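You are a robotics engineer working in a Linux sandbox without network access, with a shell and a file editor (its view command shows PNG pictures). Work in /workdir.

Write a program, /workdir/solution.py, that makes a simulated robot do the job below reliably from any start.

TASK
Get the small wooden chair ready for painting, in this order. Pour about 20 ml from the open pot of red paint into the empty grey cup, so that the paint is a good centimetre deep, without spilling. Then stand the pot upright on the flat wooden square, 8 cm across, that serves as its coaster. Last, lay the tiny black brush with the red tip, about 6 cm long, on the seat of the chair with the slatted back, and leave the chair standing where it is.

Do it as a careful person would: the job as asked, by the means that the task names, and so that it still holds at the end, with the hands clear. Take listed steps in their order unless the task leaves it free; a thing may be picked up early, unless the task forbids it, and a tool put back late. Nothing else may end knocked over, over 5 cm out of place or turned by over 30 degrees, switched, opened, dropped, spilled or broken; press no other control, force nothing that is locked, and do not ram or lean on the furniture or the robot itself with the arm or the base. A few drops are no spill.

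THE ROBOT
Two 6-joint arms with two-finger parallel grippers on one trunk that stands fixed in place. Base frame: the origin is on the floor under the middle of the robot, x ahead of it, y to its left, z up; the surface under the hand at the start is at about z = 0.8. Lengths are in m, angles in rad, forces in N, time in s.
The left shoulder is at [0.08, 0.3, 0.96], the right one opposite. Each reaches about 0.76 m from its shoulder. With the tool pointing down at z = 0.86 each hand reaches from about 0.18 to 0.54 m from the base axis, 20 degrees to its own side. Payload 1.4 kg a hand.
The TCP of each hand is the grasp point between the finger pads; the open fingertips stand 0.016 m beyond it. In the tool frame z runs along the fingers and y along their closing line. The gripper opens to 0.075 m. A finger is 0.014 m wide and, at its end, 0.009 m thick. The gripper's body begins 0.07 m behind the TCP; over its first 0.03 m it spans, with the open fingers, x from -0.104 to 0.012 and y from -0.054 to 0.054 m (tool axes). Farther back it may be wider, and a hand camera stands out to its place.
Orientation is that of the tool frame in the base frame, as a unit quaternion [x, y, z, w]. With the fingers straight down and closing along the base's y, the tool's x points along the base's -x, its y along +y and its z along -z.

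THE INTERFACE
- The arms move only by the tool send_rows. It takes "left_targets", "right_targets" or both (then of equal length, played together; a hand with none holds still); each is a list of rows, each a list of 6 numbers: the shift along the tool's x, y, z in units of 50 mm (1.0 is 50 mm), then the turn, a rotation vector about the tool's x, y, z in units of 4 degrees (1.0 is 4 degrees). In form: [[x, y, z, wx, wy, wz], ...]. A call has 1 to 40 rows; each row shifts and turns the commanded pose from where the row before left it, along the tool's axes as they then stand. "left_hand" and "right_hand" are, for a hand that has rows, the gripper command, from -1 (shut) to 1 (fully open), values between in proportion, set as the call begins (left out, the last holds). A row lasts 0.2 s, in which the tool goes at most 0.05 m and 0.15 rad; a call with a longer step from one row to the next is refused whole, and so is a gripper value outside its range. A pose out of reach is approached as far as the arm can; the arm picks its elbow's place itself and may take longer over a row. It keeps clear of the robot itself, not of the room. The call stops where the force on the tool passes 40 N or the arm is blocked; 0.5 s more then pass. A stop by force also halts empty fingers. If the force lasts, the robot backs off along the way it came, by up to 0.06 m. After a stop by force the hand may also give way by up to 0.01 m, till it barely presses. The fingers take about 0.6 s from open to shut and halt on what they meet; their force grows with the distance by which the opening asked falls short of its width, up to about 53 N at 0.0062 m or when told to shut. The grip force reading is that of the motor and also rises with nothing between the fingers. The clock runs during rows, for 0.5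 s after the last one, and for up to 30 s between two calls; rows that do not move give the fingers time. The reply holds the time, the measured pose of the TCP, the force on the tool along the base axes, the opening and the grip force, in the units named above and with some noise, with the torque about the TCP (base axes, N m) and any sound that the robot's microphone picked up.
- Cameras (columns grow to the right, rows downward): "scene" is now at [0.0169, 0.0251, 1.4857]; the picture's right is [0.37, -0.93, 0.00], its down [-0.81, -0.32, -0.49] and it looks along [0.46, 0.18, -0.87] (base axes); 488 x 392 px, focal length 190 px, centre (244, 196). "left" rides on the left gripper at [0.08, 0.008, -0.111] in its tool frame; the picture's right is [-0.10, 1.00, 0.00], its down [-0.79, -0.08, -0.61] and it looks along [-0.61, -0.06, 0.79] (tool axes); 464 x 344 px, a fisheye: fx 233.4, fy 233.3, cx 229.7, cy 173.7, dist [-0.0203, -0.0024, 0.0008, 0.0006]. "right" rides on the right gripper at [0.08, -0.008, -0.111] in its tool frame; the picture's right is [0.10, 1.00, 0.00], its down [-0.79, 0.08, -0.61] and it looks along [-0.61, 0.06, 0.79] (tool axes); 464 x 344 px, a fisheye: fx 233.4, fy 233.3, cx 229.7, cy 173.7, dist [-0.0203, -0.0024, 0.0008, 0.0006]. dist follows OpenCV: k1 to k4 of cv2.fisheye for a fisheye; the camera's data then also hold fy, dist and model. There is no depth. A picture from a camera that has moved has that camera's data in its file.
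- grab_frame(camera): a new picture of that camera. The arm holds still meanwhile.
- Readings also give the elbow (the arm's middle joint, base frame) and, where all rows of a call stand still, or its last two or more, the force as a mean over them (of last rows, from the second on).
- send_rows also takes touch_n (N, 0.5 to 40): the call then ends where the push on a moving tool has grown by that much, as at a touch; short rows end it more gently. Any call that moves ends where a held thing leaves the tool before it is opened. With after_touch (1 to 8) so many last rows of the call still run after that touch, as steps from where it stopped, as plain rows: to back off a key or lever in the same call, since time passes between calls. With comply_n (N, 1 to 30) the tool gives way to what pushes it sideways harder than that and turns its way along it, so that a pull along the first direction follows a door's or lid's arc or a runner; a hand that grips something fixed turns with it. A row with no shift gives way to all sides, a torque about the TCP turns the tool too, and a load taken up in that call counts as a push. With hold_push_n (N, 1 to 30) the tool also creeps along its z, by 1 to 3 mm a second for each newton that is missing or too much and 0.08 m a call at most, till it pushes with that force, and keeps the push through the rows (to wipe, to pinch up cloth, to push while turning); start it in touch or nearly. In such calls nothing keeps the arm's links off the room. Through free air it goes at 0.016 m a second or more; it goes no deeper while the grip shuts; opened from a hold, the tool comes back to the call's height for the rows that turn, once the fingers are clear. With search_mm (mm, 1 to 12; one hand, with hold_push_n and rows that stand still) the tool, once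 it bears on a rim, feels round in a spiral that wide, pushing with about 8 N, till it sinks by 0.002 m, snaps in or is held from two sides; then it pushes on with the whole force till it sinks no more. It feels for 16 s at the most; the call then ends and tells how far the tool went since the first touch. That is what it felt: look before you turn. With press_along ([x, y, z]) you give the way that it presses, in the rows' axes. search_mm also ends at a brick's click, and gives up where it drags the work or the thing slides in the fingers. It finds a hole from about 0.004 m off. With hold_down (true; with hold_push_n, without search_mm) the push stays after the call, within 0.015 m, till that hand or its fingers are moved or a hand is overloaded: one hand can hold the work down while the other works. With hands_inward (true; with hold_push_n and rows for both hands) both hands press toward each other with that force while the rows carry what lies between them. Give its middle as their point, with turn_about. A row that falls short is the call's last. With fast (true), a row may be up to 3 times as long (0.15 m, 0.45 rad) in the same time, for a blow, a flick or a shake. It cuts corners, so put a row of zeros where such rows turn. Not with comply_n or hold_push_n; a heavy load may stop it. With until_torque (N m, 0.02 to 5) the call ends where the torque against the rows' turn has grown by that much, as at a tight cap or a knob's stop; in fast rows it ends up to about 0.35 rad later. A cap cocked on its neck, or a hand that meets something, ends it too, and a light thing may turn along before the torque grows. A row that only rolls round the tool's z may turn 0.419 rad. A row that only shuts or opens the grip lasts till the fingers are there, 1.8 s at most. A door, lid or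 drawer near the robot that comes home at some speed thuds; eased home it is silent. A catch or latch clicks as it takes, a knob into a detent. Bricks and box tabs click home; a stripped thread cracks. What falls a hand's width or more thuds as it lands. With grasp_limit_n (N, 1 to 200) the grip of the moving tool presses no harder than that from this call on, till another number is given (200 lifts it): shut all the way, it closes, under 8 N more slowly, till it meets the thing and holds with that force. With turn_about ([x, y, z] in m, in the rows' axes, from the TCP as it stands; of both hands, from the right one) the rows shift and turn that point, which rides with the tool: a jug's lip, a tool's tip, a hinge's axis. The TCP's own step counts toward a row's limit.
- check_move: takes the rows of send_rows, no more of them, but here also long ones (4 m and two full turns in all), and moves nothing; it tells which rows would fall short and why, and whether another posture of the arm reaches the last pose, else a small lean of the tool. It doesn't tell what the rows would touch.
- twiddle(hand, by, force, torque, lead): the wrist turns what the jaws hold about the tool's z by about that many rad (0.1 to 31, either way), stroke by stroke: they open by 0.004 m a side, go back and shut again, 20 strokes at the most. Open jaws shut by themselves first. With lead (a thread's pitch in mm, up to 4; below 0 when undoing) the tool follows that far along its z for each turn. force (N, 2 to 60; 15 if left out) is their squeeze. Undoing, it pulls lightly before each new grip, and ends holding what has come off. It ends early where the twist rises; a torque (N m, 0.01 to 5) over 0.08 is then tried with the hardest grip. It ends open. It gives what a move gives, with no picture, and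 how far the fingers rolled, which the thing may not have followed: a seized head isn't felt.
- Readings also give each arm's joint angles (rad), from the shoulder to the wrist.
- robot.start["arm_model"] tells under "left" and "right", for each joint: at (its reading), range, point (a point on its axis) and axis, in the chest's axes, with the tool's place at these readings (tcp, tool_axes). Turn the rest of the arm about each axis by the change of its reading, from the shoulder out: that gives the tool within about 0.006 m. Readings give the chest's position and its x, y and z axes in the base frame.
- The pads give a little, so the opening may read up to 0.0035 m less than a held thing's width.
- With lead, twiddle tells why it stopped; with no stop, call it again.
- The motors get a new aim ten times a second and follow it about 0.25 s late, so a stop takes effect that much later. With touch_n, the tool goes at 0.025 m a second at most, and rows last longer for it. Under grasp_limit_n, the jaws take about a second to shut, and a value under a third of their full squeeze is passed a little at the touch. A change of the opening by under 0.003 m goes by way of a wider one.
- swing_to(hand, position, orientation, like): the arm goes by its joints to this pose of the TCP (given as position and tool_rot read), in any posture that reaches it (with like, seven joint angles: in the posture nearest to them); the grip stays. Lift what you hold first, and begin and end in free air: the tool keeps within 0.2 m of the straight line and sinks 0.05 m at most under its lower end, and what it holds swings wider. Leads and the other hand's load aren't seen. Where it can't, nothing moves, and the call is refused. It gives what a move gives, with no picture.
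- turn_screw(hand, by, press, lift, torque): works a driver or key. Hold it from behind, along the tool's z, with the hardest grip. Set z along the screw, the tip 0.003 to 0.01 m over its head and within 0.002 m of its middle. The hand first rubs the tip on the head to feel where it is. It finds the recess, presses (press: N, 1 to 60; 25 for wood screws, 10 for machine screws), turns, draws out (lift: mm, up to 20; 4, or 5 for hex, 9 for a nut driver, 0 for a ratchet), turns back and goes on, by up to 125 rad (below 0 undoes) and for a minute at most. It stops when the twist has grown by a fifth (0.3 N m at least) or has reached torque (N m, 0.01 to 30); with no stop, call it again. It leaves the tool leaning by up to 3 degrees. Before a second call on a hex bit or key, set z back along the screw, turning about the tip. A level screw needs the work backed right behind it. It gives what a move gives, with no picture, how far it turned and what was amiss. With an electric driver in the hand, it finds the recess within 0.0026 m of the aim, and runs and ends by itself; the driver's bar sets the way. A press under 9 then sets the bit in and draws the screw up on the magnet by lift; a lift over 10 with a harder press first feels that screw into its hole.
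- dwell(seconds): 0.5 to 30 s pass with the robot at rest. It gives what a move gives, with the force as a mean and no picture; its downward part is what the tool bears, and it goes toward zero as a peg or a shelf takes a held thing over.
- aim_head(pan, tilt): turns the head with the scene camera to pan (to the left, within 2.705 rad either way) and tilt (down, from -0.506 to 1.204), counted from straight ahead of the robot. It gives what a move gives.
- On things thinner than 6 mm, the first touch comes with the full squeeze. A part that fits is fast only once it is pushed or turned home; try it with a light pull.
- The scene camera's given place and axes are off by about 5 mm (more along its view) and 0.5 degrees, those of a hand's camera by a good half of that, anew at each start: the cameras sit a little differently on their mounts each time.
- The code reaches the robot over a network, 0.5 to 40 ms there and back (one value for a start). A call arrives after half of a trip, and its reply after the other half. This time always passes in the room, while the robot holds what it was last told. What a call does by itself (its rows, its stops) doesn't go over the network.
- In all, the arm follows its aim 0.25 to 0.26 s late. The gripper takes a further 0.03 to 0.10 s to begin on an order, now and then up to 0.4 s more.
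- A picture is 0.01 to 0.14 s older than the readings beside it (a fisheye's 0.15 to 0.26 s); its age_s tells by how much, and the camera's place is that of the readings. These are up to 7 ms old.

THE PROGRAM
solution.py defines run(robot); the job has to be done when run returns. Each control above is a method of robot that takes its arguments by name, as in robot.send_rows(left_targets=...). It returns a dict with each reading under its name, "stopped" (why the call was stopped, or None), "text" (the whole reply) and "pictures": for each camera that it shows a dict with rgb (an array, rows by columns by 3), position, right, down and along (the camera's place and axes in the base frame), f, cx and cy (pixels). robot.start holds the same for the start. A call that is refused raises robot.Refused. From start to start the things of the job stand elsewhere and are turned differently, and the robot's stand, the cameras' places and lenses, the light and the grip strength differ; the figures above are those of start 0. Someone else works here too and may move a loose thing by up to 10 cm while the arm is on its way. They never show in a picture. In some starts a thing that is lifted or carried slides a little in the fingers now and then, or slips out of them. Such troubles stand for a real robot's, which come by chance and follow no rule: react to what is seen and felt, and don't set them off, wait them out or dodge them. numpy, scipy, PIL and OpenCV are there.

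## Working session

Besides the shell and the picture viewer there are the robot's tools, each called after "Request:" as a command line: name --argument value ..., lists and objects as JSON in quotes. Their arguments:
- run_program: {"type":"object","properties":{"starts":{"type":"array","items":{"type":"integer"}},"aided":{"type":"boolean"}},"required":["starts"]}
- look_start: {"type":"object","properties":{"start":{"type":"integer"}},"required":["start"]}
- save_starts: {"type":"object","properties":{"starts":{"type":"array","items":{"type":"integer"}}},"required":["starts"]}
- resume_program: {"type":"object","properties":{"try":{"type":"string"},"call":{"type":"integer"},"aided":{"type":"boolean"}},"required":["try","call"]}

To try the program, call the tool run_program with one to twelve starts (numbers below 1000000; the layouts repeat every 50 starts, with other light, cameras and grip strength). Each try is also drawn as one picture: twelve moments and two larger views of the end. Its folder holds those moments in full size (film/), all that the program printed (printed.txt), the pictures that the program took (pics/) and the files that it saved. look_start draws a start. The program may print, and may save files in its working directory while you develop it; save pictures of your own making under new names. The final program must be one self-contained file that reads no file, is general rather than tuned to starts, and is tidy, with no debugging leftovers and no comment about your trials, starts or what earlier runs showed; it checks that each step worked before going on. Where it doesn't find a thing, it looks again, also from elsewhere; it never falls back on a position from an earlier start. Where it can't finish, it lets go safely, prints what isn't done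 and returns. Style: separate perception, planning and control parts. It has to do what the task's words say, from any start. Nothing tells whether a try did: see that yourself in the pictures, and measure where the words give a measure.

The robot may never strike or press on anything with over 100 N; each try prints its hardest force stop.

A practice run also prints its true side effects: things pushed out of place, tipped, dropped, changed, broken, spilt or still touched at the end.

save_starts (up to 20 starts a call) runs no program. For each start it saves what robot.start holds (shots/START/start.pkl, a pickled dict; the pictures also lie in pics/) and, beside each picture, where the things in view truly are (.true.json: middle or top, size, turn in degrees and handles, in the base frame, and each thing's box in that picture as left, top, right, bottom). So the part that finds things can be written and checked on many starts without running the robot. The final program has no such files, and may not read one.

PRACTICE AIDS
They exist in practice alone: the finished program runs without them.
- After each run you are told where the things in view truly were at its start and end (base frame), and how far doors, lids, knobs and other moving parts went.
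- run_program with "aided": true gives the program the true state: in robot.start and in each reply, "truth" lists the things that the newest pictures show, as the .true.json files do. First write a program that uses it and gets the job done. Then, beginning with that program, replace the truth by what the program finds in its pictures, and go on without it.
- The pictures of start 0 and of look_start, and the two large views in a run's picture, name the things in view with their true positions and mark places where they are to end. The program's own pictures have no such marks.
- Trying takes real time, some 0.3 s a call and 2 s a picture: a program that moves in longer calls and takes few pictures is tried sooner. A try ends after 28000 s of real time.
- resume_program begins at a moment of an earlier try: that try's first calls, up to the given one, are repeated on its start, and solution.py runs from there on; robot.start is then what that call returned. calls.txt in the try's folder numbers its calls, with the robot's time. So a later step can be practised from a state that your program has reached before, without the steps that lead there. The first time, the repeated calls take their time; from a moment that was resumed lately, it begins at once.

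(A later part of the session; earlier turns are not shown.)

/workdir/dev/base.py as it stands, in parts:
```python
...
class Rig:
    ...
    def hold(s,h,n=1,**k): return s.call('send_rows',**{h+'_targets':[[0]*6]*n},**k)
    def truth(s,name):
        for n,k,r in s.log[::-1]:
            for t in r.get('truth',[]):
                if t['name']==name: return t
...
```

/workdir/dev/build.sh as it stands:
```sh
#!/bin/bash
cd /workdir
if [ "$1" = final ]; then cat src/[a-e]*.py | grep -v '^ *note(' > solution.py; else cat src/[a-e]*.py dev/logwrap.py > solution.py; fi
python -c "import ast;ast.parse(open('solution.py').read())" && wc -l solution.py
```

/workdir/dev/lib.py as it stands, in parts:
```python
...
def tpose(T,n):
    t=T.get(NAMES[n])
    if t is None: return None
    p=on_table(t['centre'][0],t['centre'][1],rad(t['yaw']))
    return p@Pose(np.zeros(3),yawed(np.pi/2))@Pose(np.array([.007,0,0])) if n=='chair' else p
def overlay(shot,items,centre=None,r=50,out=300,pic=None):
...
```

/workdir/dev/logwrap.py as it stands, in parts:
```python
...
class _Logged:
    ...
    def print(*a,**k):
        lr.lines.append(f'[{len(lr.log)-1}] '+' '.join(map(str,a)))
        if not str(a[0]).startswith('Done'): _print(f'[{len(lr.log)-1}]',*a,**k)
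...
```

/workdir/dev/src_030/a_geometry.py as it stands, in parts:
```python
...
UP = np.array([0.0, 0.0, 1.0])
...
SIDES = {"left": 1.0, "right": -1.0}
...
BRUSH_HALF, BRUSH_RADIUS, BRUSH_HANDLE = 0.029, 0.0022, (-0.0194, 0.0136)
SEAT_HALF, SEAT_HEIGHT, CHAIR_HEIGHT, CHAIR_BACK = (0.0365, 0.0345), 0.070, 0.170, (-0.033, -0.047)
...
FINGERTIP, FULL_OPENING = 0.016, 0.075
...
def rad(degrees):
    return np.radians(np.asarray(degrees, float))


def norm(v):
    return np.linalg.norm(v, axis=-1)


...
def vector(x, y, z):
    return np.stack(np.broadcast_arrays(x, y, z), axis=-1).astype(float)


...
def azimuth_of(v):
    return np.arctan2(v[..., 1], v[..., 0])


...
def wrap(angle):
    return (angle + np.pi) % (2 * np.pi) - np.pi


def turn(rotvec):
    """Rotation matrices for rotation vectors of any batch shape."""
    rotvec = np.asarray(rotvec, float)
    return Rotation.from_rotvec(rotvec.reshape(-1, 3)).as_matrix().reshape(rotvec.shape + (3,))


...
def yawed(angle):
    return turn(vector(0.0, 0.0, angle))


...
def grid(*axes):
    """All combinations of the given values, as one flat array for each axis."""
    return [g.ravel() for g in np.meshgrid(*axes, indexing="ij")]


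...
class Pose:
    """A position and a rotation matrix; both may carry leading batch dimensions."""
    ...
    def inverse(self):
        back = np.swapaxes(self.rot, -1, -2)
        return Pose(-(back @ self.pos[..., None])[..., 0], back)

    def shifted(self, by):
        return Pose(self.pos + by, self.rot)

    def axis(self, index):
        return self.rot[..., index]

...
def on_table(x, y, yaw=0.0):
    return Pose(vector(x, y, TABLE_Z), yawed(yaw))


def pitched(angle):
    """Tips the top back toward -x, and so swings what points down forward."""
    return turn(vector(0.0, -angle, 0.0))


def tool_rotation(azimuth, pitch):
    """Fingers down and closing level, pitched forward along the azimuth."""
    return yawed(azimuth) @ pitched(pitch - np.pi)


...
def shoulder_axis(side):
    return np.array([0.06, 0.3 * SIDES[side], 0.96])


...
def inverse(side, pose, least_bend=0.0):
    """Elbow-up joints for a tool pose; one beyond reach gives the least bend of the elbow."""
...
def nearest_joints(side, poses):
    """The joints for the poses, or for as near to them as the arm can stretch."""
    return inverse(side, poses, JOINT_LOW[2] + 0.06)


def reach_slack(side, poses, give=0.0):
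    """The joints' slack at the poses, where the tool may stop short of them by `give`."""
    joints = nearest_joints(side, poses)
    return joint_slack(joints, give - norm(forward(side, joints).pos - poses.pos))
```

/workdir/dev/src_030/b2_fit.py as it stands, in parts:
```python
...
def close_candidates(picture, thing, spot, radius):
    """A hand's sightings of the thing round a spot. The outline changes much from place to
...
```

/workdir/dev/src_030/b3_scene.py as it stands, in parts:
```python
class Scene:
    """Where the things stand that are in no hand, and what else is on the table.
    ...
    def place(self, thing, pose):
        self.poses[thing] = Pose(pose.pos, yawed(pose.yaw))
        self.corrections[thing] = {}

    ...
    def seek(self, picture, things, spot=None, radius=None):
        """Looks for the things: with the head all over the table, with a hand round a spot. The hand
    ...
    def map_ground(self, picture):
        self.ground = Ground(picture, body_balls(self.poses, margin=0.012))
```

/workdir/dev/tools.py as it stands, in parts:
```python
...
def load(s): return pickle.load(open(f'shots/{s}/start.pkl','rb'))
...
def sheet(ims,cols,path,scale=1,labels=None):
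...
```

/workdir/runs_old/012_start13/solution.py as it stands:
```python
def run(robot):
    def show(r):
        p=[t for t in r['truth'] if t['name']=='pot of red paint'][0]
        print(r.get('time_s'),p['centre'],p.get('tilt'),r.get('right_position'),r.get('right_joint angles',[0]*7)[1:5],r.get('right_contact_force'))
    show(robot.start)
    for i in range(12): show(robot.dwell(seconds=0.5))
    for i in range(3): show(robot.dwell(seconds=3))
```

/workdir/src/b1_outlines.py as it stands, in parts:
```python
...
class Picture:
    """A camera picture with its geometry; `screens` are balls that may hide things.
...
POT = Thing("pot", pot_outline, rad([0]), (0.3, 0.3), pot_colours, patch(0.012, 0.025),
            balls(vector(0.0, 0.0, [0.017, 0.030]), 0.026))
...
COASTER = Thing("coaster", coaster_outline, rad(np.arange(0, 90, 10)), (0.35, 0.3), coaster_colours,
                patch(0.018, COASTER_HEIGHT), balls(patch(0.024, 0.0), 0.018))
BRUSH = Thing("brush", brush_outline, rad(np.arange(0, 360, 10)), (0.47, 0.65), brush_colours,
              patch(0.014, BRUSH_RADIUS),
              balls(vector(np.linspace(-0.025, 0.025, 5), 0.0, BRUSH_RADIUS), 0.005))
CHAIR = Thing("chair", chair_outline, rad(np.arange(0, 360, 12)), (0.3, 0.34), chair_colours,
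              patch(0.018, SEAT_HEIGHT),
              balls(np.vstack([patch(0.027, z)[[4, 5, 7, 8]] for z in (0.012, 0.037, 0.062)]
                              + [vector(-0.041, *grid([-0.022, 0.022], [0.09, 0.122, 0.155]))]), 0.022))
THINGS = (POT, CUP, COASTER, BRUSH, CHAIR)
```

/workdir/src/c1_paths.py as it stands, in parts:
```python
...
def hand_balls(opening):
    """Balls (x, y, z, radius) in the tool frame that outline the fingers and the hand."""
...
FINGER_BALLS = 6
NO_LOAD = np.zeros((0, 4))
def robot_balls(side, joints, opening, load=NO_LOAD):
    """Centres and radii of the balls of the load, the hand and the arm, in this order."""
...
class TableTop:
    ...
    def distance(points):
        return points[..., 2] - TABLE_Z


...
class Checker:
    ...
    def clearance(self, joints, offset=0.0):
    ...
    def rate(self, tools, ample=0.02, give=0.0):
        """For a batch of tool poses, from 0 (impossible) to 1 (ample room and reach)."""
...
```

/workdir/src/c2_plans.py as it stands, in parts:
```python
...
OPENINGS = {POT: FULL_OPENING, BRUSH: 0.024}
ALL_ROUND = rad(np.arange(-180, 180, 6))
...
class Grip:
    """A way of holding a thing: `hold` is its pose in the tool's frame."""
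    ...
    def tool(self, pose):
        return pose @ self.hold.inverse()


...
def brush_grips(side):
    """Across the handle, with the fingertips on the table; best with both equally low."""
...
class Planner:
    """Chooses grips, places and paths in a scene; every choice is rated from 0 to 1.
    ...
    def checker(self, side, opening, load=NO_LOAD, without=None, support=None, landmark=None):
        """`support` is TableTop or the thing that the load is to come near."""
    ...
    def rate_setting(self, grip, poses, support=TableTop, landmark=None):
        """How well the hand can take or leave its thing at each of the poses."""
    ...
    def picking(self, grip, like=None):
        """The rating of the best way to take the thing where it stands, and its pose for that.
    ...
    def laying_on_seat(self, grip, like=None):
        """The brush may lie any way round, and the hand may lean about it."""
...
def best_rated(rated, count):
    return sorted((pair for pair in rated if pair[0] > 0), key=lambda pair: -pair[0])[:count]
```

View /workdir/pics/a.png

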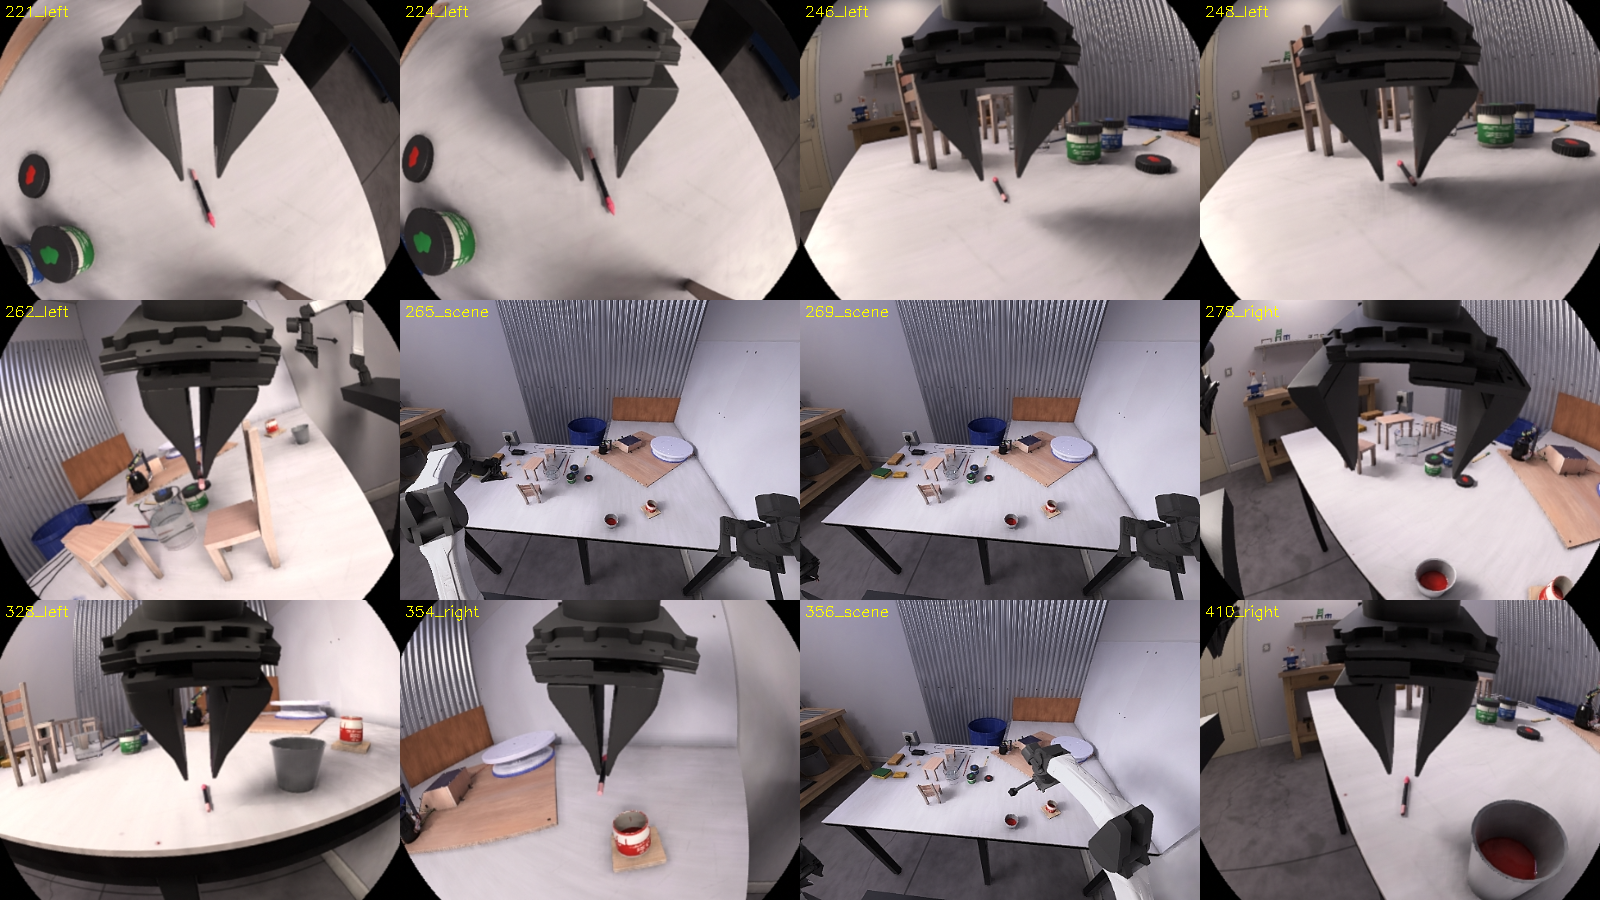

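```bash
cd /workdir && dev/build.sh && cat dev/lib.py | head -60; ls shots | tr '\n' ' '; cat runs/032_start45/pics/262_left.json
```

```text
2088 solution.py
from dev.tools import *
import sys,time,glob
for f in sorted(glob.glob('/workdir/src/[a-e]*.py')): exec(compile(open(f).read(),f,'exec'))
NAMES={'pot':'pot of red paint','cup':'paint mixing cup','coaster':'seat blank','brush':'stubby brush','chair':'small wooden chair'}
MODELS={m.name:m for m in (POT,CUP,COASTER,BRUSH,CHAIR)}
def tpose(T,n):
    t=T.get(NAMES[n])
    if t is None: return None
    p=on_table(t['centre'][0],t['centre'][1],rad(t['yaw']))
    return p@Pose(np.zeros(3),yawed(np.pi/2))@Pose(np.array([.007,0,0])) if n=='chair' else p
def overlay(shot,items,centre=None,r=50,out=300,pic=None):
    pic=pic or Picture(shot)
    c=pic.project(items[0][1].point(items[0][0].middle) if centre is None else centre)
    im=crop(shot['rgb'],c[0],c[1],r,out).copy(); k=out/(2*r)
    for (m,pose),col in zip(items,[(0,255,0),(0,160,255),(255,255,0),(255,0,255),(0,255,255)]*3):
        s,_,_=visible_outline(pic,m,pose)
        if len(s):
            for u in (pic.project(pose.points(s[:,:3]))-c)*k+out/2: cv2.circle(im,(int(round(u[0])),int(round(u[1]))),1,col,-1)
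    return im
np.set_printoptions(precision=3,suppress=True,linewidth=170)
0 1 10 100 101 102 103 104 105 106 107 108 109 11 110 111 112 113 114 115 116 117 118 119 12 13 14 15 150 151 152 153 154 155 156 157 158 159 16 160 161 162 163 164 165 166 167 168 169 17 18 19 2 3 4 5 50 51 52 53 54 55 56 57 58 59 6 60 61 62 63 64 65 66 67 68 69 7 8 9 {"position": [0.4865, 0.5962, 1.0036], "right": [0.8483, 0.3398, 0.406], "down": [-0.2888, -0.3458, 0.8928], "along": [0.4438, -0.8746, -0.1952], "f": 233.4, "cx": 229.7, "cy": 173.7, "fy": 233.3, "dist": [-0.0203, -0.0024, 0.0008, 0.0006], "model": "fisheye", "age_s": 0.234}
```

```bash
cd /workdir && cat dev/tools.py | head -50; cat > dev/w1.py <<'E'
from dev.lib import *
import json
def shot(path):
    d=json.load(open(path+'.json')); d['rgb']=cv2.imread(path+'.png')[...,::-1].copy(); return d
def chair_pose(x,y,yaw): return on_table(x,y,rad(yaw+90))@Pose(np.array([.007,0,0]))
if __name__=='__main__':
    S=Scene(); P=Picture(shot('runs/032_start45/pics/216_scene'))
    S.seek(P,THINGS)
    print({t.name:(p.pos[:2],np.degrees(p.yaw).round()) for t,p in S.poses.items()})
    S.map_ground(P)
    pl=Planner(S)
    for label,pose in (('head',S.poses[CHAIR]),('true',chair_pose(.565,.407,-75))):
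        S.place(CHAIR,pose)
        print(label,pose.pos)
        for g in brush_grips('left'):
            t=g.hold.inverse()
            if abs(t.rot[2,1])>.01: continue
            r,p=pl.laying_on_seat(g); tool=g.tool(p)
            print(' pitch %.0f zx %.2f pick %.2f lay %.2f'%(np.degrees(np.pi-t.tilt),t.rot[0,2],pl.picking(g)[0],r),tool.pos,tool.axis(2),np.degrees(p.yaw).round(),inverse('left',tool))
E
python -m dev.w1
```

```text
import pickle, json, numpy as np, cv2, glob
from PIL import Image
def load(s): return pickle.load(open(f'shots/{s}/start.pkl','rb'))
def truth(s):
    d={}
    for f in sorted(glob.glob(f'shots/{s}/pics/*.true.json')):
        for t in json.load(open(f))['things']: d[t['name']]=t
    return d
def sheet(ims,cols,path,scale=1,labels=None):
    h=max(i.shape[0] for i in ims); w=max(i.shape[1] for i in ims)
    rows=(len(ims)+cols-1)//cols
    o=np.zeros((rows*h,cols*w,3),np.uint8)
    for k,i in enumerate(ims):
        i=i.copy()
        if labels is not None: cv2.putText(i,str(labels[k]),(4,16),0,0.5,(255,255,0),1)
        o[k//cols*h:k//cols*h+i.shape[0],k%cols*w:k%cols*w+i.shape[1]]=i
    if scale!=1: o=cv2.resize(o,None,fx=scale,fy=scale,interpolation=cv2.INTER_CUBIC if scale>1 else cv2.INTER_AREA)
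    Image.fromarray(o).save(path)
from scipy.spatial.transform import Rotation as Rot
from scipy.optimize import least_squares
def camR(p): 
    R=np.array([p['right'],p['down'],p['along']],float).T
    u,_,v=np.linalg.svd(R); return u@v
def proj(p,X,R=None,t=None):
    R=camR(p) if R is None else R; t=np.array(p['position']) if t is None else t
    c=(np.atleast_2d(X)-t)@R
    if 'dist' in p:
        r=np.hypot(c[:,0],c[:,1])+1e-12; th=np.arctan2(r,c[:,2]); k=p['dist']
        td=th*(1+k[0]*th**2+k[1]*th**4+k[2]*th**6+k[3]*th**8)
        return np.c_[p['f']*td*c[:,0]/r+p['cx'],p['fy']*td*c[:,1]/r+p['cy']]
    return np.c_[p['f']*c[:,0]/c[:,2]+p['cx'],p['f']*c[:,1]/c[:,2]+p['cy']]
def logpics(run):
    L=pickle.load(open(f'runs/{run}/log.pkl','rb')); return L
def crop(im,cx,cy,r,out=450):
    M=np.array([[out/(2*r),0,out/2-cx*out/(2*r)],[0,out/(2*r),out/2-cy*out/(2*r)]])
    return cv2.warpAffine(im,M,(out,out),flags=cv2.INTER_CUBIC)
def pic(L,i): return list(L[i][2]['pictures'].values())[0]
def events(L,names=('paint mixing cup',)):
    prev={}
    for i,(n,k,r) in enumerate(L):
        ex=[l for l in r['text'].split('\n') if not any(l.startswith(x) for x in ['time_s','left_','right_','chest','head pan','taken','left joints','right joints'])]
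        if ex: print(i,n,ex)
        for x in r.get('truth',[]):
            if x['name'] in names and x['centre']!=prev.get(x['name']): print(i,x['name'],x['centre']); prev[x['name']]=x['centre']
def frames(L,cam,lo=0,hi=9999):
    return [(i,r['pictures'][cam]) for i,(n,k,r) in enumerate(L) if cam in r.get('pictures',{}) and lo<=i<=hi]
{'pot': (array([ 0.545, -0.182]), np.float64(-8.0)), 'coaster': (array([ 0.539, -0.18 ]), np.float64(34.0)), 'brush': (array([0.563, 0.245]), np.float64(84.0)), 'chair': (array([0.558, 0.4  ]), np.float64(15.0))}
head [0.558 0.4   0.8  ]
 pitch 20 zx -0.34 pick 0.00 lay 0.00 [0.568 0.405 0.887] [ 0.124 -0.319 -0.94 ] 111.0 [ 0.394  1.18   0.226  1.504 -0.349 -1.546]
 pitch 10 zx -0.17 pick 0.00 lay 0.00 [0.564 0.394 0.885] [ 0.038  0.521 -0.853] -165.0 [-0.001  0.778  1.01   1.07   0.548  2.933]
 pitch 0 zx 0.00 pick 0.27 lay 0.00 [0.566 0.395 0.884] [-0.132  0.482 -0.866] -165.0 [0.006 1.017 0.543 1.489 0.504 2.844]
 pitch 10 zx 0.17 pick 0.61 lay 0.00 [0.569 0.395 0.885] [-0.297  0.429 -0.853] -165.0 [0.017 1.303 0.    1.926 0.449 2.77 ]
 pitch 20 zx 0.34 pick 0.71 lay 0.00 [0.572 0.396 0.885] [-0.454  0.363 -0.814] -165.0 [0.032 1.331 0.    2.068 0.387 2.713]
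 pitch 30 zx 0.50 pick 0.65 lay 0.00 [0.574 0.397 0.884] [-0.596  0.286 -0.75 ] -165.0 [0.049 1.365 0.    2.196 0.321 2.671]
 pitch 40 zx 0.64 pick 0.52 lay 0.00 [0.576 0.398 0.884] [-0.721  0.2   -0.663] -165.0 [0.069 1.403 0.    2.315 0.252 2.64 ]
 pitch 50 zx 0.77 pick 0.00 lay 0.06 [0.562 0.416 0.883] [ 0.389 -0.695 -0.604] -45.0 [ 0.442  1.106  0.422  1.284 -0.919  1.015]
 pitch 20 zx 0.34 pick 0.69 lay 0.00 [0.565 0.411 0.886] [ 0.305 -0.357 -0.883] -93.0 [ 0.43   1.02   0.577  1.161 -0.468 -1.065]
 pitch 10 zx 0.17 pick 0.77 lay 0.00 [0.569 0.395 0.885] [-0.297  0.429 -0.853] -165.0 [ 0.065  1.358  0.     1.849  0.464 -0.321]
 pitch 0 zx -0.00 pick 0.76 lay 0.00 [0.566 0.395 0.884] [-0.132  0.482 -0.866] -165.0 [ 0.046  1.323  0.     1.704  0.51  -0.253]
 pitch 10 zx -0.17 pick 0.64 lay 0.00 [0.564 0.394 0.885] [ 0.038  0.521 -0.853] -165.0 [ 0.027  1.293  0.     1.547  0.546 -0.175]
 pitch 20 zx -0.34 pick 0.16 lay 0.00 [0.561 0.393 0.885] [ 0.206  0.543 -0.814] -165.0 [ 0.012  0.97   0.618  1.057  0.571 -0.084]
 pitch 30 zx -0.50 pick 0.00 lay 0.00 [0.559 0.392 0.884] [ 0.368  0.549 -0.75 ] -165.0 [0.001 0.746 1.062 0.636 0.581 0.017]
 pitch 40 zx -0.64 pick 0.00 lay 0.00 [0.556 0.392 0.884] [ 0.519  0.539 -0.663] -165.0 [-0.005  0.602  1.38   0.258  0.572  0.125]
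 pitch 50 zx -0.77 pick 0.00 lay 0.05 [0.566 0.412 0.883] [ 0.389 -0.695 -0.604] 135.0 [ 0.432  1.115  0.405  1.278 -0.918  0.998]
true [0.572 0.409 0.8  ]
 pitch 20 zx -0.34 pick 0.00 lay 0.00 [0.575 0.402 0.885] [ 0.209  0.542 -0.814] -165.0 [0.02  0.667 1.263 0.708 0.568 3.071]
 pitch 10 zx -0.17 pick 0.00 lay 0.00 [0.578 0.403 0.885] [ 0.04   0.521 -0.853] -165.0 [0.019 0.834 0.91  1.099 0.547 2.962]
 pitch 0 zx 0.00 pick 0.51 lay 0.00 [0.58  0.404 0.884] [-0.129  0.483 -0.866] -165.0 [0.025 1.133 0.321 1.583 0.508 2.869]
 pitch 10 zx 0.17 pick 0.67 lay 0.00 [0.583 0.404 0.885] [-0.295  0.431 -0.853] -165.0 [0.034 1.309 0.    1.91  0.456 2.792]
 pitch 20 zx 0.34 pick 0.71 lay 0.00 [0.586 0.405 0.885] [-0.452  0.365 -0.814] -165.0 [0.047 1.336 0.    2.056 0.396 2.732]
 pitch 30 zx 0.50 pick 0.65 lay 0.00 [0.588 0.406 0.884] [-0.595  0.289 -0.75 ] -165.0 [0.063 1.369 0.    2.187 0.332 2.686]
 pitch 40 zx 0.64 pick 0.52 lay 0.00 [0.59  0.407 0.884] [-0.72   0.204 -0.663] -165.0 [0.081 1.406 0.    2.309 0.265 2.652]
 pitch 50 zx 0.77 pick 0.00 lay 0.01 [0.574 0.425 0.883] [ 0.467 -0.687 -0.557] -33.0 [ 0.47   1.142  0.4    1.171 -0.968  0.698]
 pitch 20 zx 0.34 pick 0.69 lay 0.00 [0.579 0.421 0.886] [ 0.303 -0.358 -0.883] -93.0 [ 0.435  1.181  0.265  1.316 -0.47  -1.055]
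 pitch 10 zx 0.17 pick 0.77 lay 0.00 [0.583 0.404 0.885] [-0.295  0.431 -0.853] -165.0 [ 0.078  1.362  0.     1.836  0.469 -0.303]
 pitch 0 zx -0.00 pick 0.73 lay 0.00 [0.58  0.404 0.884] [-0.129  0.483 -0.866] -165.0 [ 0.06   1.329  0.     1.688  0.512 -0.232]
 pitch 10 zx -0.17 pick 0.57 lay 0.00 [0.578 0.403 0.885] [ 0.04   0.521 -0.853] -165.0 [ 0.043  1.3    0.     1.528  0.545 -0.151]
 pitch 20 zx -0.34 pick 0.16 lay 0.00 [0.575 0.402 0.885] [ 0.209  0.542 -0.814] -165.0 [ 0.03   1.066  0.438  1.128  0.566 -0.059]
 pitch 30 zx -0.50 pick 0.00 lay 0.00 [0.573 0.402 0.884] [ 0.371  0.548 -0.75 ] -165.0 [0.02  0.802 0.966 0.663 0.571 0.042]
 pitch 40 zx -0.64 pick 0.00 lay 0.00 [0.57  0.402 0.884] [ 0.522  0.536 -0.663] -165.0 [0.016 0.649 1.304 0.274 0.556 0.148]
 pitch 50 zx -0.77 pick 0.00 lay 0.01 [0.579 0.422 0.883] [ 0.467 -0.687 -0.557] 147.0 [ 0.46   1.162  0.362  1.176 -0.966  0.681]
```

```bash
cd /workdir && cat > dev/w2.py <<'E'
from dev.w1 import *
S=Scene(); P=Picture(shot('runs/032_start45/pics/216_scene'))
S.seek(P,THINGS); S.map_ground(P); pl=Planner(S)
S.place(CHAIR,chair_pose(.565,.407,-75))
ch=S.poses[CHAIR]
for pitch in (-30,-20,0,20,30,40,50,60,70,80):
    tips = Pose(vector(np.mean(BRUSH_HANDLE), 0.0, 0.005 * abs(np.sin(rad(pitch)))), tool_rotation(0., rad(pitch)))
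    g=Grip('left',BRUSH,(tips @ Pose(-FINGERTIP * UP)).inverse())
    out=[]
    for L in (0,15,30,45,60):
        yaws, leans, ahead,aside = grid(ALL_ROUND, rad([-L,L]), [-0.004,0.004, 0.012],[-.01,0,.01])
        poses = ch @ Pose(vector(ahead, aside, SEAT_HEIGHT + BRUSH_RADIUS), yawed(yaws) @ turn(vector(leans, 0.0, 0.0)))@ Pose(-BRUSH.middle)
        r=pl.rate_setting(g,poses,CHAIR,CHAIR); b=np.argmax(r)
        c=pl.checker('left',OPENINGS[BRUSH],g.load,BRUSH,CHAIR,CHAIR); t=g.tool(poses); r0=c.rate(t); b0=np.argmax(r0)
        j=nearest_joints('left',t[b0])
        out.append('%.2f/%.2f y%4.0f l%3.0f s%2.0f c%2.0f'%(r[b],r0[b0],np.degrees(yaws[b0]),np.degrees(leans[b0]),1000*reach_slack('left',t[b0]),1000*c.clearance(j)) if r0[b0]>0 else '-'.ljust(28))
    print(pitch,' | '.join(out))
E
python -m dev.w2
```

```text
-30 -                            | 0.02/0.02 y 120 l 15 s 3 c 6 | 0.04/0.04 y  72 l-30 s10 c 5 | 0.14/0.14 y  66 l-45 s29 c 6 | 0.30/0.30 y  60 l-60 s37 c 9
-20 -                            | -                            | 0.00/0.01 y  60 l-30 s 1 c 6 | 0.20/0.20 y  54 l-45 s21 c 8 | 0.00/0.37 y  48 l-60 s27 c12
0 -                            | -                            | 0.00/0.09 y  36 l-30 s12 c 6 | 0.00/0.31 y  30 l-45 s23 c10 | 0.00/0.37 y  30 l-60 s47 c11
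20 0.00/0.02 y   0 l  0 s19 c 4 | 0.00/0.04 y  -6 l-15 s15 c 4 | 0.00/0.08 y  -6 l-30 s 9 c 6 | 0.00/0.17 y   0 l-45 s17 c 8 | 0.15/0.23 y   6 l-60 s44 c 8
30 -                            | -                            | 0.02/0.02 y -24 l-30 s 4 c 5 | 0.13/0.13 y -12 l-45 s23 c 6 | 0.23/0.23 y  -6 l-60 s42 c 8
40 -                            | -                            | 0.05/0.05 y -36 l-30 s 9 c 5 | 0.20/0.20 y -24 l-45 s25 c 7 | 0.27/0.27 y -18 l-60 s38 c 9
50 0.04/0.04 y -72 l  0 s18 c 4 | 0.04/0.04 y -60 l-15 s 5 c 6 | 0.04/0.04 y -48 l-30 s 4 c 8 | 0.20/0.20 y -36 l-45 s21 c 8 | 0.35/0.35 y -30 l-60 s31 c11
60 0.10/0.10 y -72 l  0 s26 c 5 | 0.06/0.06 y -60 l-15 s30 c 4 | 0.15/0.15 y -54 l-30 s14 c 8 | 0.16/0.16 y -48 l-45 s 8 c11 | 0.38/0.38 y -42 l-60 s18 c14
70 0.00/0.03 y -72 l  0 s31 c 4 | 0.15/0.15 y -66 l-15 s22 c 7 | 0.24/0.24 y -60 l-30 s19 c 9 | 0.33/0.33 y -54 l-45 s26 c11 | 0.34/0.34 y -48 l-60 s19 c12
80 -                            | -                            | -                            | 0.12/0.15 y -60 l-45 s10 c 9 | 0.13/0.24 y -54 l-60 s14 c11
```

Request:
save_starts --starts '[20,21,22,23,24,25,26,27,28,29,30,31,32,33,34,35,36,37,38,39]'

```text
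shots/20: start.pkl, pics/000_scene.true.json, pics/000_right.true.json, pics/000_left.true.json
shots/21: start.pkl, pics/000_scene.true.json, pics/000_right.true.json, pics/000_left.true.json
shots/22: start.pkl, pics/000_scene.true.json, pics/000_right.true.json, pics/000_left.true.json
shots/23: start.pkl, pics/000_scene.true.json, pics/000_right.true.json, pics/000_left.true.json
shots/24: start.pkl, pics/000_scene.true.json, pics/000_right.true.json, pics/000_left.true.json
shots/25: start.pkl, pics/000_scene.true.json, pics/000_right.true.json, pics/000_left.true.json
shots/26: start.pkl, pics/000_scene.true.json, pics/000_right.true.json, pics/000_left.true.json
shots/27: start.pkl, pics/000_scene.true.json, pics/000_right.true.json, pics/000_left.true.json
shots/28: start.pkl, pics/000_scene.true.json, pics/000_right.true.json, pics/000_left.true.json
shots/29: start.pkl, pics/000_scene.true.json, pics/000_right.true.json, pics/000_left.true.json
shots/30: start.pkl, pics/000_scene.true.json, pics/000_right.true.json, pics/000_left.true.json
shots/31: start.pkl, pics/000_scene.true.json, pics/000_right.true.json, pics/000_left.true.json
shots/32: start.pkl, pics/000_scene.true.json, pics/000_right.true.json, pics/000_left.true.json
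shots/33: start.pkl, pics/000_scene.true.json, pics/000_right.true.json, pics/000_left.true.json
shots/34: start.pkl, pics/000_scene.true.json, pics/000_right.true.json, pics/000_left.true.json
shots/35: start.pkl, pics/000_scene.true.json, pics/000_right.true.json, pics/000_left.true.json
shots/36: start.pkl, pics/000_scene.true.json, pics/000_right.true.json, pics/000_left.true.json
shots/37: start.pkl, pics/000_scene.true.json, pics/000_right.true.json, pics/000_left.true.json
shots/38: start.pkl, pics/000_scene.true.json, pics/000_right.true.json, pics/000_left.true.json
shots/39: start.pkl, pics/000_scene.true.json, pics/000_right.true.json, pics/000_left.true.json
```

Request:
save_starts --starts '[40,41,42,43,44,45,46,47,48,49]'

```text
shots/40: start.pkl, pics/000_scene.true.json, pics/000_right.true.json, pics/000_left.true.json
shots/41: start.pkl, pics/000_scene.true.json, pics/000_right.true.json, pics/000_left.true.json
shots/42: start.pkl, pics/000_scene.true.json, pics/000_right.true.json, pics/000_left.true.json
shots/43: start.pkl, pics/000_scene.true.json, pics/000_right.true.json, pics/000_left.true.json
shots/44: start.pkl, pics/000_scene.true.json, pics/000_right.true.json, pics/000_left.true.json
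shots/45: start.pkl, pics/000_scene.true.json, pics/000_right.true.json, pics/000_left.true.json
shots/46: start.pkl, pics/000_scene.true.json, pics/000_right.true.json, pics/000_left.true.json
shots/47: start.pkl, pics/000_scene.true.json, pics/000_right.true.json, pics/000_left.true.json
shots/48: start.pkl, pics/000_scene.true.json, pics/000_right.true.json, pics/000_left.true.json
shots/49: start.pkl, pics/000_scene.true.json, pics/000_right.true.json, pics/000_left.true.json
```

```bash
cd /workdir && cat > dev/layouts.py <<'E'
from dev.lib import *
import os
def layout(n):
    T={}
    for s in (n+150,n+100,n+50,n):
        if os.path.exists(f'shots/{s}'): T.update(truth(s))
    return T
def scene_of(n):
    T=layout(n); S=Scene()
    for k,m in MODELS.items():
        p=tpose(T,k)
        if p is not None: S.place(m,p)
    return S
E
cat > dev/w3.py <<'E'
from dev.layouts import *
from multiprocessing import Pool
def f(n):
    S=scene_of(n)
    if CHAIR not in S.poses or BRUSH not in S.poses: return f'{n} missing {[t.name for t in THINGS if t not in S.poses]}'
    if COASTER in S.poses: S.place(POT,S.poses[COASTER].shifted(.009*UP))
    pl=Planner(S); c=S.poses[CHAIR]
    G=[g for side in SIDES for g in brush_grips(side)]
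    tk=best_rated([(pl.picking(g)[0],g) for g in G],16)
    R=[(a*pl.laying_on_seat(g)[0],a,g) for a,g in tk]
    r,a,g=max(R,key=lambda x:x[0]) if R else (0,0,None)
    lay=max(pl.laying_on_seat(g)[0] for g in G if g.side=='left' and g.hold.rot[1,1]**2>.999 and np.pi-g.hold.tilt<rad(45))
    v=c.pos-shoulder_axis('left')
    return '%2d dist %.3f facing %4.0f  both %.2f pick %.2f lay %.2f bestlay %.2f'%(n,norm(v[:2]),np.degrees(wrap(c.yaw-azimuth_of(v))),r,a,r/max(a,1e-9),lay)
if __name__=='__main__':
    with Pool(2) as p: print('\n'.join(p.map(f,range(50))))
E
export OMP_NUM_THREADS=1 OPENBLAS_NUM_THREADS=1; time python -m dev.w3
```

```text
 0 dist 0.503 facing  162  both 0.50 pick 0.94 lay 0.53 bestlay 0.59
 1 dist 0.530 facing  138  both 0.09 pick 0.15 lay 0.59 bestlay 0.59
 2 dist 0.467 facing  110  both 0.49 pick 0.93 lay 0.53 bestlay 0.59
 3 dist 0.557 facing  -63  both 0.33 pick 0.65 lay 0.50 bestlay 0.55
 4 dist 0.514 facing   22  both 0.18 pick 0.62 lay 0.29 bestlay 0.30
 5 dist 0.357 facing -145  both 0.50 pick 0.94 lay 0.53 bestlay 0.59
 6 dist 0.377 facing -105  both 0.52 pick 0.96 lay 0.54 bestlay 0.59
 7 dist 0.494 facing   46  both 0.39 pick 0.79 lay 0.50 bestlay 0.57
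 8 dist 0.421 facing  121  both 0.50 pick 0.94 lay 0.53 bestlay 0.59
 9 dist 0.388 facing  -12  both 0.30 pick 0.61 lay 0.50 bestlay 0.57
10 dist 0.375 facing   53  both 0.51 pick 0.95 lay 0.53 bestlay 0.59
11 missing ['brush']
12 dist 0.478 facing -163  both 0.32 pick 0.55 lay 0.58 bestlay 0.59
13 dist 0.442 facing  177  both 0.47 pick 0.90 lay 0.53 bestlay 0.59
14 dist 0.573 facing  108  both 0.33 pick 0.58 lay 0.56 bestlay 0.59
15 dist 0.489 facing -148  both 0.49 pick 0.90 lay 0.54 bestlay 0.59
16 dist 0.362 facing  -76  both 0.50 pick 0.93 lay 0.53 bestlay 0.59
17 dist 0.473 facing   46  both 0.45 pick 0.79 lay 0.57 bestlay 0.58
18 dist 0.460 facing  176  both 0.50 pick 0.94 lay 0.53 bestlay 0.59
19 dist 0.357 facing  -23  both 0.44 pick 0.86 lay 0.52 bestlay 0.59
20 dist 0.486 facing -151  both 0.50 pick 0.94 lay 0.53 bestlay 0.59
21 dist 0.503 facing -115  both 0.30 pick 0.59 lay 0.52 bestlay 0.59
22 dist 0.530 facing   34  both 0.25 pick 0.65 lay 0.39 bestlay 0.41
23 dist 0.433 facing  176  both 0.46 pick 0.79 lay 0.58 bestlay 0.59
24 dist 0.436 facing  -36  both 0.46 pick 0.89 lay 0.52 bestlay 0.58
25 dist 0.530 facing  -53  both 0.36 pick 0.64 lay 0.56 bestlay 0.56
26 dist 0.403 facing -133  both 0.53 pick 0.93 lay 0.58 bestlay 0.59
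27 dist 0.461 facing -123  both 0.50 pick 0.94 lay 0.53 bestlay 0.59
28 dist 0.482 facing  -32  both 0.37 pick 0.79 lay 0.47 bestlay 0.54
29 dist 0.472 facing   40  both 0.30 pick 0.62 lay 0.49 bestlay 0.57
30 dist 0.506 facing  -18  both 0.22 pick 0.84 lay 0.26 bestlay 0.30
31 dist 0.395 facing   58  both 0.46 pick 0.87 lay 0.52 bestlay 0.59
32 dist 0.522 facing  -73  both 0.40 pick 0.79 lay 0.51 bestlay 0.59
33 dist 0.413 facing   39  both 0.46 pick 0.89 lay 0.52 bestlay 0.59
34 dist 0.401 facing   74  both 0.49 pick 0.91 lay 0.54 bestlay 0.59
35 dist 0.435 facing  135  both 0.52 pick 0.96 lay 0.54 bestlay 0.59
36 dist 0.481 facing  156  both 0.42 pick 0.72 lay 0.58 bestlay 0.59
37 dist 0.402 facing  -35  both 0.48 pick 0.92 lay 0.52 bestlay 0.59
38 dist 0.384 facing -157  both 0.50 pick 0.94 lay 0.53 bestlay 0.59
39 dist 0.437 facing  -39  both 0.04 pick 0.21 lay 0.17 bestlay 0.58
40 dist 0.538 facing  -81  both 0.40 pick 0.79 lay 0.50 bestlay 0.59
41 dist 0.519 facing   72  both 0.45 pick 0.79 lay 0.57 bestlay 0.59
42 dist 0.442 facing   27  both 0.43 pick 0.79 lay 0.55 bestlay 0.56
43 dist 0.510 facing   55  both 0.43 pick 0.79 lay 0.54 bestlay 0.57
44 dist 0.416 facing   66  both 0.48 pick 0.88 lay 0.54 bestlay 0.59
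45 dist 0.523 facing    3  both 0.00 pick 0.64 lay 0.00 bestlay 0.00
46 dist 0.361 facing   23  both 0.44 pick 0.88 lay 0.50 bestlay 0.59
47 dist 0.390 facing  138  both 0.51 pick 0.94 lay 0.54 bestlay 0.59
48 dist 0.411 facing   20  both 0.32 pick 0.65 lay 0.48 bestlay 0.57
49 dist 0.486 facing -147  both 0.46 pick 0.85 lay 0.54 bestlay 0.59
real	1m7.519s
user	1m54.345s
sys	0m0.670s
```

```bash
cd /workdir && cat > dev/w4.py <<'E'
from dev.w1 import *
from multiprocessing import Pool
S=Scene(); P=Picture(shot('runs/032_start45/pics/216_scene'))
S.seek(P,THINGS); S.map_ground(P); pl=Planner(S)
S.place(CHAIR,chair_pose(.565,.407,-75))
ch=S.poses[CHAIR]
def limiting(c,j):
    centres,radii=robot_balls(c.side,j,c.opening,c.load); skip=len(c.load)+FINGER_BALLS
    best=[]
    for k,sh in enumerate(c.obstacles):
        d=sh.distance(centres)-radii; best.append((d.min(),f'o{k}',int(d.argmin())-len(c.load)))
    for k,sh in enumerate(c.supports):
        d=(sh.distance(centres)-radii)[skip:]; best.append((d.min(),f's{k}',int(d.argmin())+FINGER_BALLS))
    best.sort(); return ' '.join('%s:%d=%.0f'%(b[1],b[2],b[0]*1000) for b in best[:2])
def f(a):
    pitch,dip,off=a
    tips = Pose(vector(np.mean(BRUSH_HANDLE)+off, 0.0, 0.005 * abs(np.sin(rad(pitch)))), tool_rotation(0., rad(pitch)))
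    g=Grip('left',BRUSH,(tips @ Pose(-FINGERTIP * UP)).inverse())
    out=[]
    for L in (0,15,30):
        yaws, leans, ahead,aside = grid(ALL_ROUND, rad([-L,L]), [0.004, 0.012,0.018],[-.012,-.006,0,.006,.012])
        poses = ch @ Pose(vector(ahead, aside, SEAT_HEIGHT + BRUSH_RADIUS+BRUSH_HALF*abs(np.sin(rad(dip)))), yawed(yaws)@pitched(rad(dip)) @ turn(vector(leans, 0.0, 0.0)))@ Pose(-BRUSH.middle)
        r=pl.rate_setting(g,poses,CHAIR,CHAIR); b=np.argmax(r)
        c=pl.checker('left',OPENINGS[BRUSH],g.load,BRUSH,CHAIR,CHAIR); t=g.tool(poses)
        j=nearest_joints('left',t[b])
        out.append(('%.2f y%4.0f l%3.0f a%2.0f/%3.0f s%2.0f %s'%(r[b],np.degrees(yaws[b]),np.degrees(leans[b]),ahead[b]*1000,aside[b]*1000,1000*reach_slack('left',t[b]),limiting(c,j)) if r[b]>0 else '-').ljust(50))
    return f'{pitch} {dip} {off*1000:.0f} '+' | '.join(out)
if __name__=='__main__':
    c=pl.checker('left',OPENINGS[BRUSH],NO_LOAD,BRUSH,CHAIR,CHAIR); print([type(o).__name__ for o in c.obstacles])
    with Pool(2) as p: print('\n'.join(p.map(f,[(p,d,o) for p,d in ((40,0),(40,10),(40,20),(40,30),(30,30),(-30,0),(-30,-15),(-30,-30),(-20,-30),(20,0),(0,0)) for o in (0,-.011*np.sign(p+.1))])))
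    print(hand_balls(0.024)[[0,2,4,6,8,10,12,14,16,18,20,21,22,23,26,39,42,43,44,45,46,47]].tolist())
E
export OMP_NUM_THREADS=1 OPENBLAS_NUM_THREADS=1; time python -m dev.w4
```

```text
['Block', 'Post', 'Block', 'Post', 'Block', 'Block']
40 0 0 0.04 y -72 l  0 a18/ 12 s 3 o5:35=8 s1:6=32        | 0.10 y -48 l-15 a18/ 12 s 9 o5:10=7 s1:7=33        | 0.14 y -30 l-30 a18/ 12 s23 o5:10=6 s1:7=28       
40 0 -11 0.08 y -66 l  0 a18/ 12 s19 o5:31=5 s1:6=34        | 0.06 y -48 l-15 a18/ 12 s14 o5:6=5 s1:6=36         | 0.08 y -36 l-30 a18/ 12 s 9 o5:6=7 s1:7=34        
40 10 0 0.19 y -72 l  0 a18/ 12 s11 o5:31=10 s1:6=32       | 0.19 y -54 l-15 a18/ 12 s12 o5:6=10 s1:7=34        | 0.24 y -36 l-30 a18/ 12 s31 o5:6=8 s1:7=29        
40 10 -11 0.21 y -66 l  0 a18/ 12 s33 o5:4=8 s1:6=32         | 0.21 y -54 l-15 a18/ 12 s15 o5:4=9 s1:6=35         | 0.18 y -42 l-30 a18/ 12 s10 o5:6=10 s1:7=35       
40 20 0 0.33 y -72 l  0 a18/ 12 s17 o5:4=12 s1:6=30        | 0.28 y -54 l-15 a18/ 12 s31 o5:6=9 s1:6=32         | 0.32 y -42 l-30 a18/ 12 s28 o5:6=10 s1:7=30       
40 20 -11 0.27 y -72 l  0 a18/ 12 s16 o5:4=11 s1:6=33        | 0.20 y -54 l-15 a18/ 12 s33 o5:4=7 s1:6=32         | 0.23 y -42 l-30 a18/ 12 s32 o5:4=8 s1:6=32        
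40 30 0 0.28 y -66 l  0 a18/ 12 s45 o5:4=9 s1:6=27         | 0.30 y -54 l-15 a18/ 12 s41 o5:6=9 s0:47=28        | 0.30 y -42 l-30 a18/ 12 s31 o5:6=10 s0:47=24      
40 30 -11 0.17 y -66 l  0 a18/ 12 s44 o5:4=7 s0:47=24        | 0.20 y -60 l-15 a18/ 12 s11 o5:4=11 s0:47=23       | 0.14 y -42 l-30 a18/ 12 s30 o5:4=6 s0:47=18       
30 30 0 0.34 y -72 l  0 a18/ 12 s17 o5:4=13 s1:6=33        | 0.31 y -54 l-15 a18/ 12 s23 o5:6=11 s1:6=35        | 0.25 y -42 l-30 a18/ 12 s11 o5:6=13 s1:7=32       
30 30 -11 0.28 y -72 l  0 a18/ 12 s16 o5:4=11 s1:6=33        | 0.28 y -84 l 15 a18/ 12 s39 o5:16=9 s1:6=30        | 0.21 y -42 l-30 a18/ 12 s15 o5:4=9 s1:6=33        
-30 0 0 0.11 y 108 l  0 a18/ 12 s11 o5:42=7 s1:9=28        | 0.13 y  90 l-15 a18/ 12 s12 o5:11=8 s1:9=26        | 0.15 y  78 l-30 a18/ 12 s25 o5:7=6 s1:7=22        
-30 0 11 0.22 y 108 l  0 a18/ 12 s11 o5:5=12 s1:9=33        | 0.22 y  96 l-15 a18/ 12 s28 o5:11=8 s1:9=31        | 0.41 y  78 l-30 a18/ 12 s19 o5:7=15 s1:7=26       
-30 -15 0 0.36 y 108 l  0 a18/ 12 s19 o5:7=13 s1:9=27        | 0.23 y 120 l 15 a18/ 12 s 9 o5:9=14 s1:9=29        | 0.18 y  78 l-30 a18/ 12 s 9 o5:7=11 s1:9=25       
-30 -15 11 0.27 y 108 l  0 a18/ 12 s18 o5:5=11 s1:9=31        | 0.34 y  96 l-15 a18/ 12 s27 o5:5=11 s1:9=31        | 0.45 y  84 l-30 a18/ 12 s31 o5:5=13 s1:7=26       
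-30 -30 0 0.36 y 108 l  0 a18/ 12 s22 o5:5=12 s1:9=24        | 0.39 y 120 l 15 a18/ 12 s18 o5:5=14 s1:9=25        | 0.31 y  84 l-30 a18/ 12 s29 o5:7=10 s1:9=21       
-30 -30 11 0.28 y 108 l  0 a18/ 12 s21 o5:5=10 s1:9=28        | 0.34 y  96 l-15 a18/ 12 s23 o5:5=11 s1:9=28        | 0.41 y  84 l-30 a18/ 12 s23 o5:5=14 s0:26=22      
-20 -30 0 0.38 y 108 l  0 a18/ 12 s20 o5:7=13 s1:9=30        | 0.24 y  96 l-15 a18/ 12 s36 o5:7=8 s1:9=27         | 0.28 y  78 l-30 a18/ 12 s20 o5:7=10 s1:9=25       
-20 -30 11 0.29 y 108 l  0 a18/ 12 s19 o5:5=11 s1:9=31        | 0.34 y  96 l-15 a18/ 12 s33 o5:5=10 s1:9=30        | 0.39 y  84 l-30 a18/ 12 s45 o5:5=11 s1:7=27       
20 0 0 -                                                  | -                                                  | 0.12 y   0 l-30 a18/ 12 s14 o5:39=10 s1:7=28      
20 0 -11 -                                                  | -                                                  | -                                                 
0 0 0 -                                                  | -                                                  | -                                                 
0 0 -11 -                                                  | -                                                  | -                                                 
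[[0.0, -0.016, 0.01, 0.006], [-0.002, -0.016, -0.002, 0.008], [-0.005, -0.017, -0.017, 0.011], [0.001, -0.019, -0.035, 0.01], [-0.022, -0.018000000000000002, -0.036, 0.01], [0.003, -0.02, -0.052, 0.011], [-0.022, -0.02, -0.056, 0.01], [-0.045, -0.02, -0.056, 0.01], [-0.07, -0.02, -0.064, 0.009], [0.005, -0.022, -0.068, 0.01], [-0.022, 0.0, -0.038, 0.01], [-0.045, 0.0, -0.056, 0.01], [-0.01, 0.0, -0.056, 0.01], [-0.091, -0.029, -0.083, 0.014], [-0.091, 0.029, -0.083, 0.014], [-0.001, -0.029, -0.083, 0.014], [-0.001, 0.029, -0.083, 0.014], [-0.0439, 0.0, -0.12, 0.032], [-0.0439, 0.0, -0.15, 0.032], [-0.0439, 0.0, -0.18, 0.032], [-0.088, 0.0, -0.118, 0.021], [0.087, 0.0, -0.119, 0.021]]
real	0m18.861s
user	0m20.243s
sys	0m1.119s
```

```bash
cd /workdir && cat > dev/w5.py <<'E'
from dev.w1 import *
tiles=[];lab=[]
for k,spot in (('302_right',(0.64,-0.22)),('306_right',None),('469_right',(0.64,-0.22)),('473_right',None)):
    sh=shot('runs/032_start45/pics/'+k); P=Picture(sh)
    if spot is None: spot,r=last,0.08
    else: r=0.16
    F=sorted(close_candidates(P,CHAIR,np.array(spot),r),key=lambda s:-s.merit)
    print(k,[(s.pose.pos.round(3).tolist(),round(float(s.score),2),round(float(s.visible),2)) for s in F[:3]])
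    if F:
        last=F[0].pose.pos[:2]
        tiles.append(overlay(sh,[(CHAIR,F[0].pose)],r=110,out=380)[::-1,::-1]); lab.append(k)
sheet(tiles,4,'pics/a.png',labels=lab)
E
python -m dev.w5
```

```text
302_right [([0.533, -0.197, 0.802], 0.4, 1.0), ([0.533, -0.197, 0.802], 0.4, 1.0), ([0.533, -0.197, 0.802], 0.4, 1.0)]
306_right [([0.535, -0.195, 0.8], 0.41, 1.0), ([0.533, -0.196, 0.803], 0.41, 1.0), ([0.533, -0.196, 0.803], 0.41, 1.0)]
469_right [([0.532, -0.198, 0.802], 0.4, 1.0), ([0.532, -0.198, 0.802], 0.4, 1.0), ([0.532, -0.198, 0.802], 0.4, 1.0)]
473_right [([0.534, -0.197, 0.802], 0.41, 1.0), ([0.535, -0.197, 0.801], 0.41, 1.0), ([0.535, -0.197, 0.802], 0.41, 1.0)]
```

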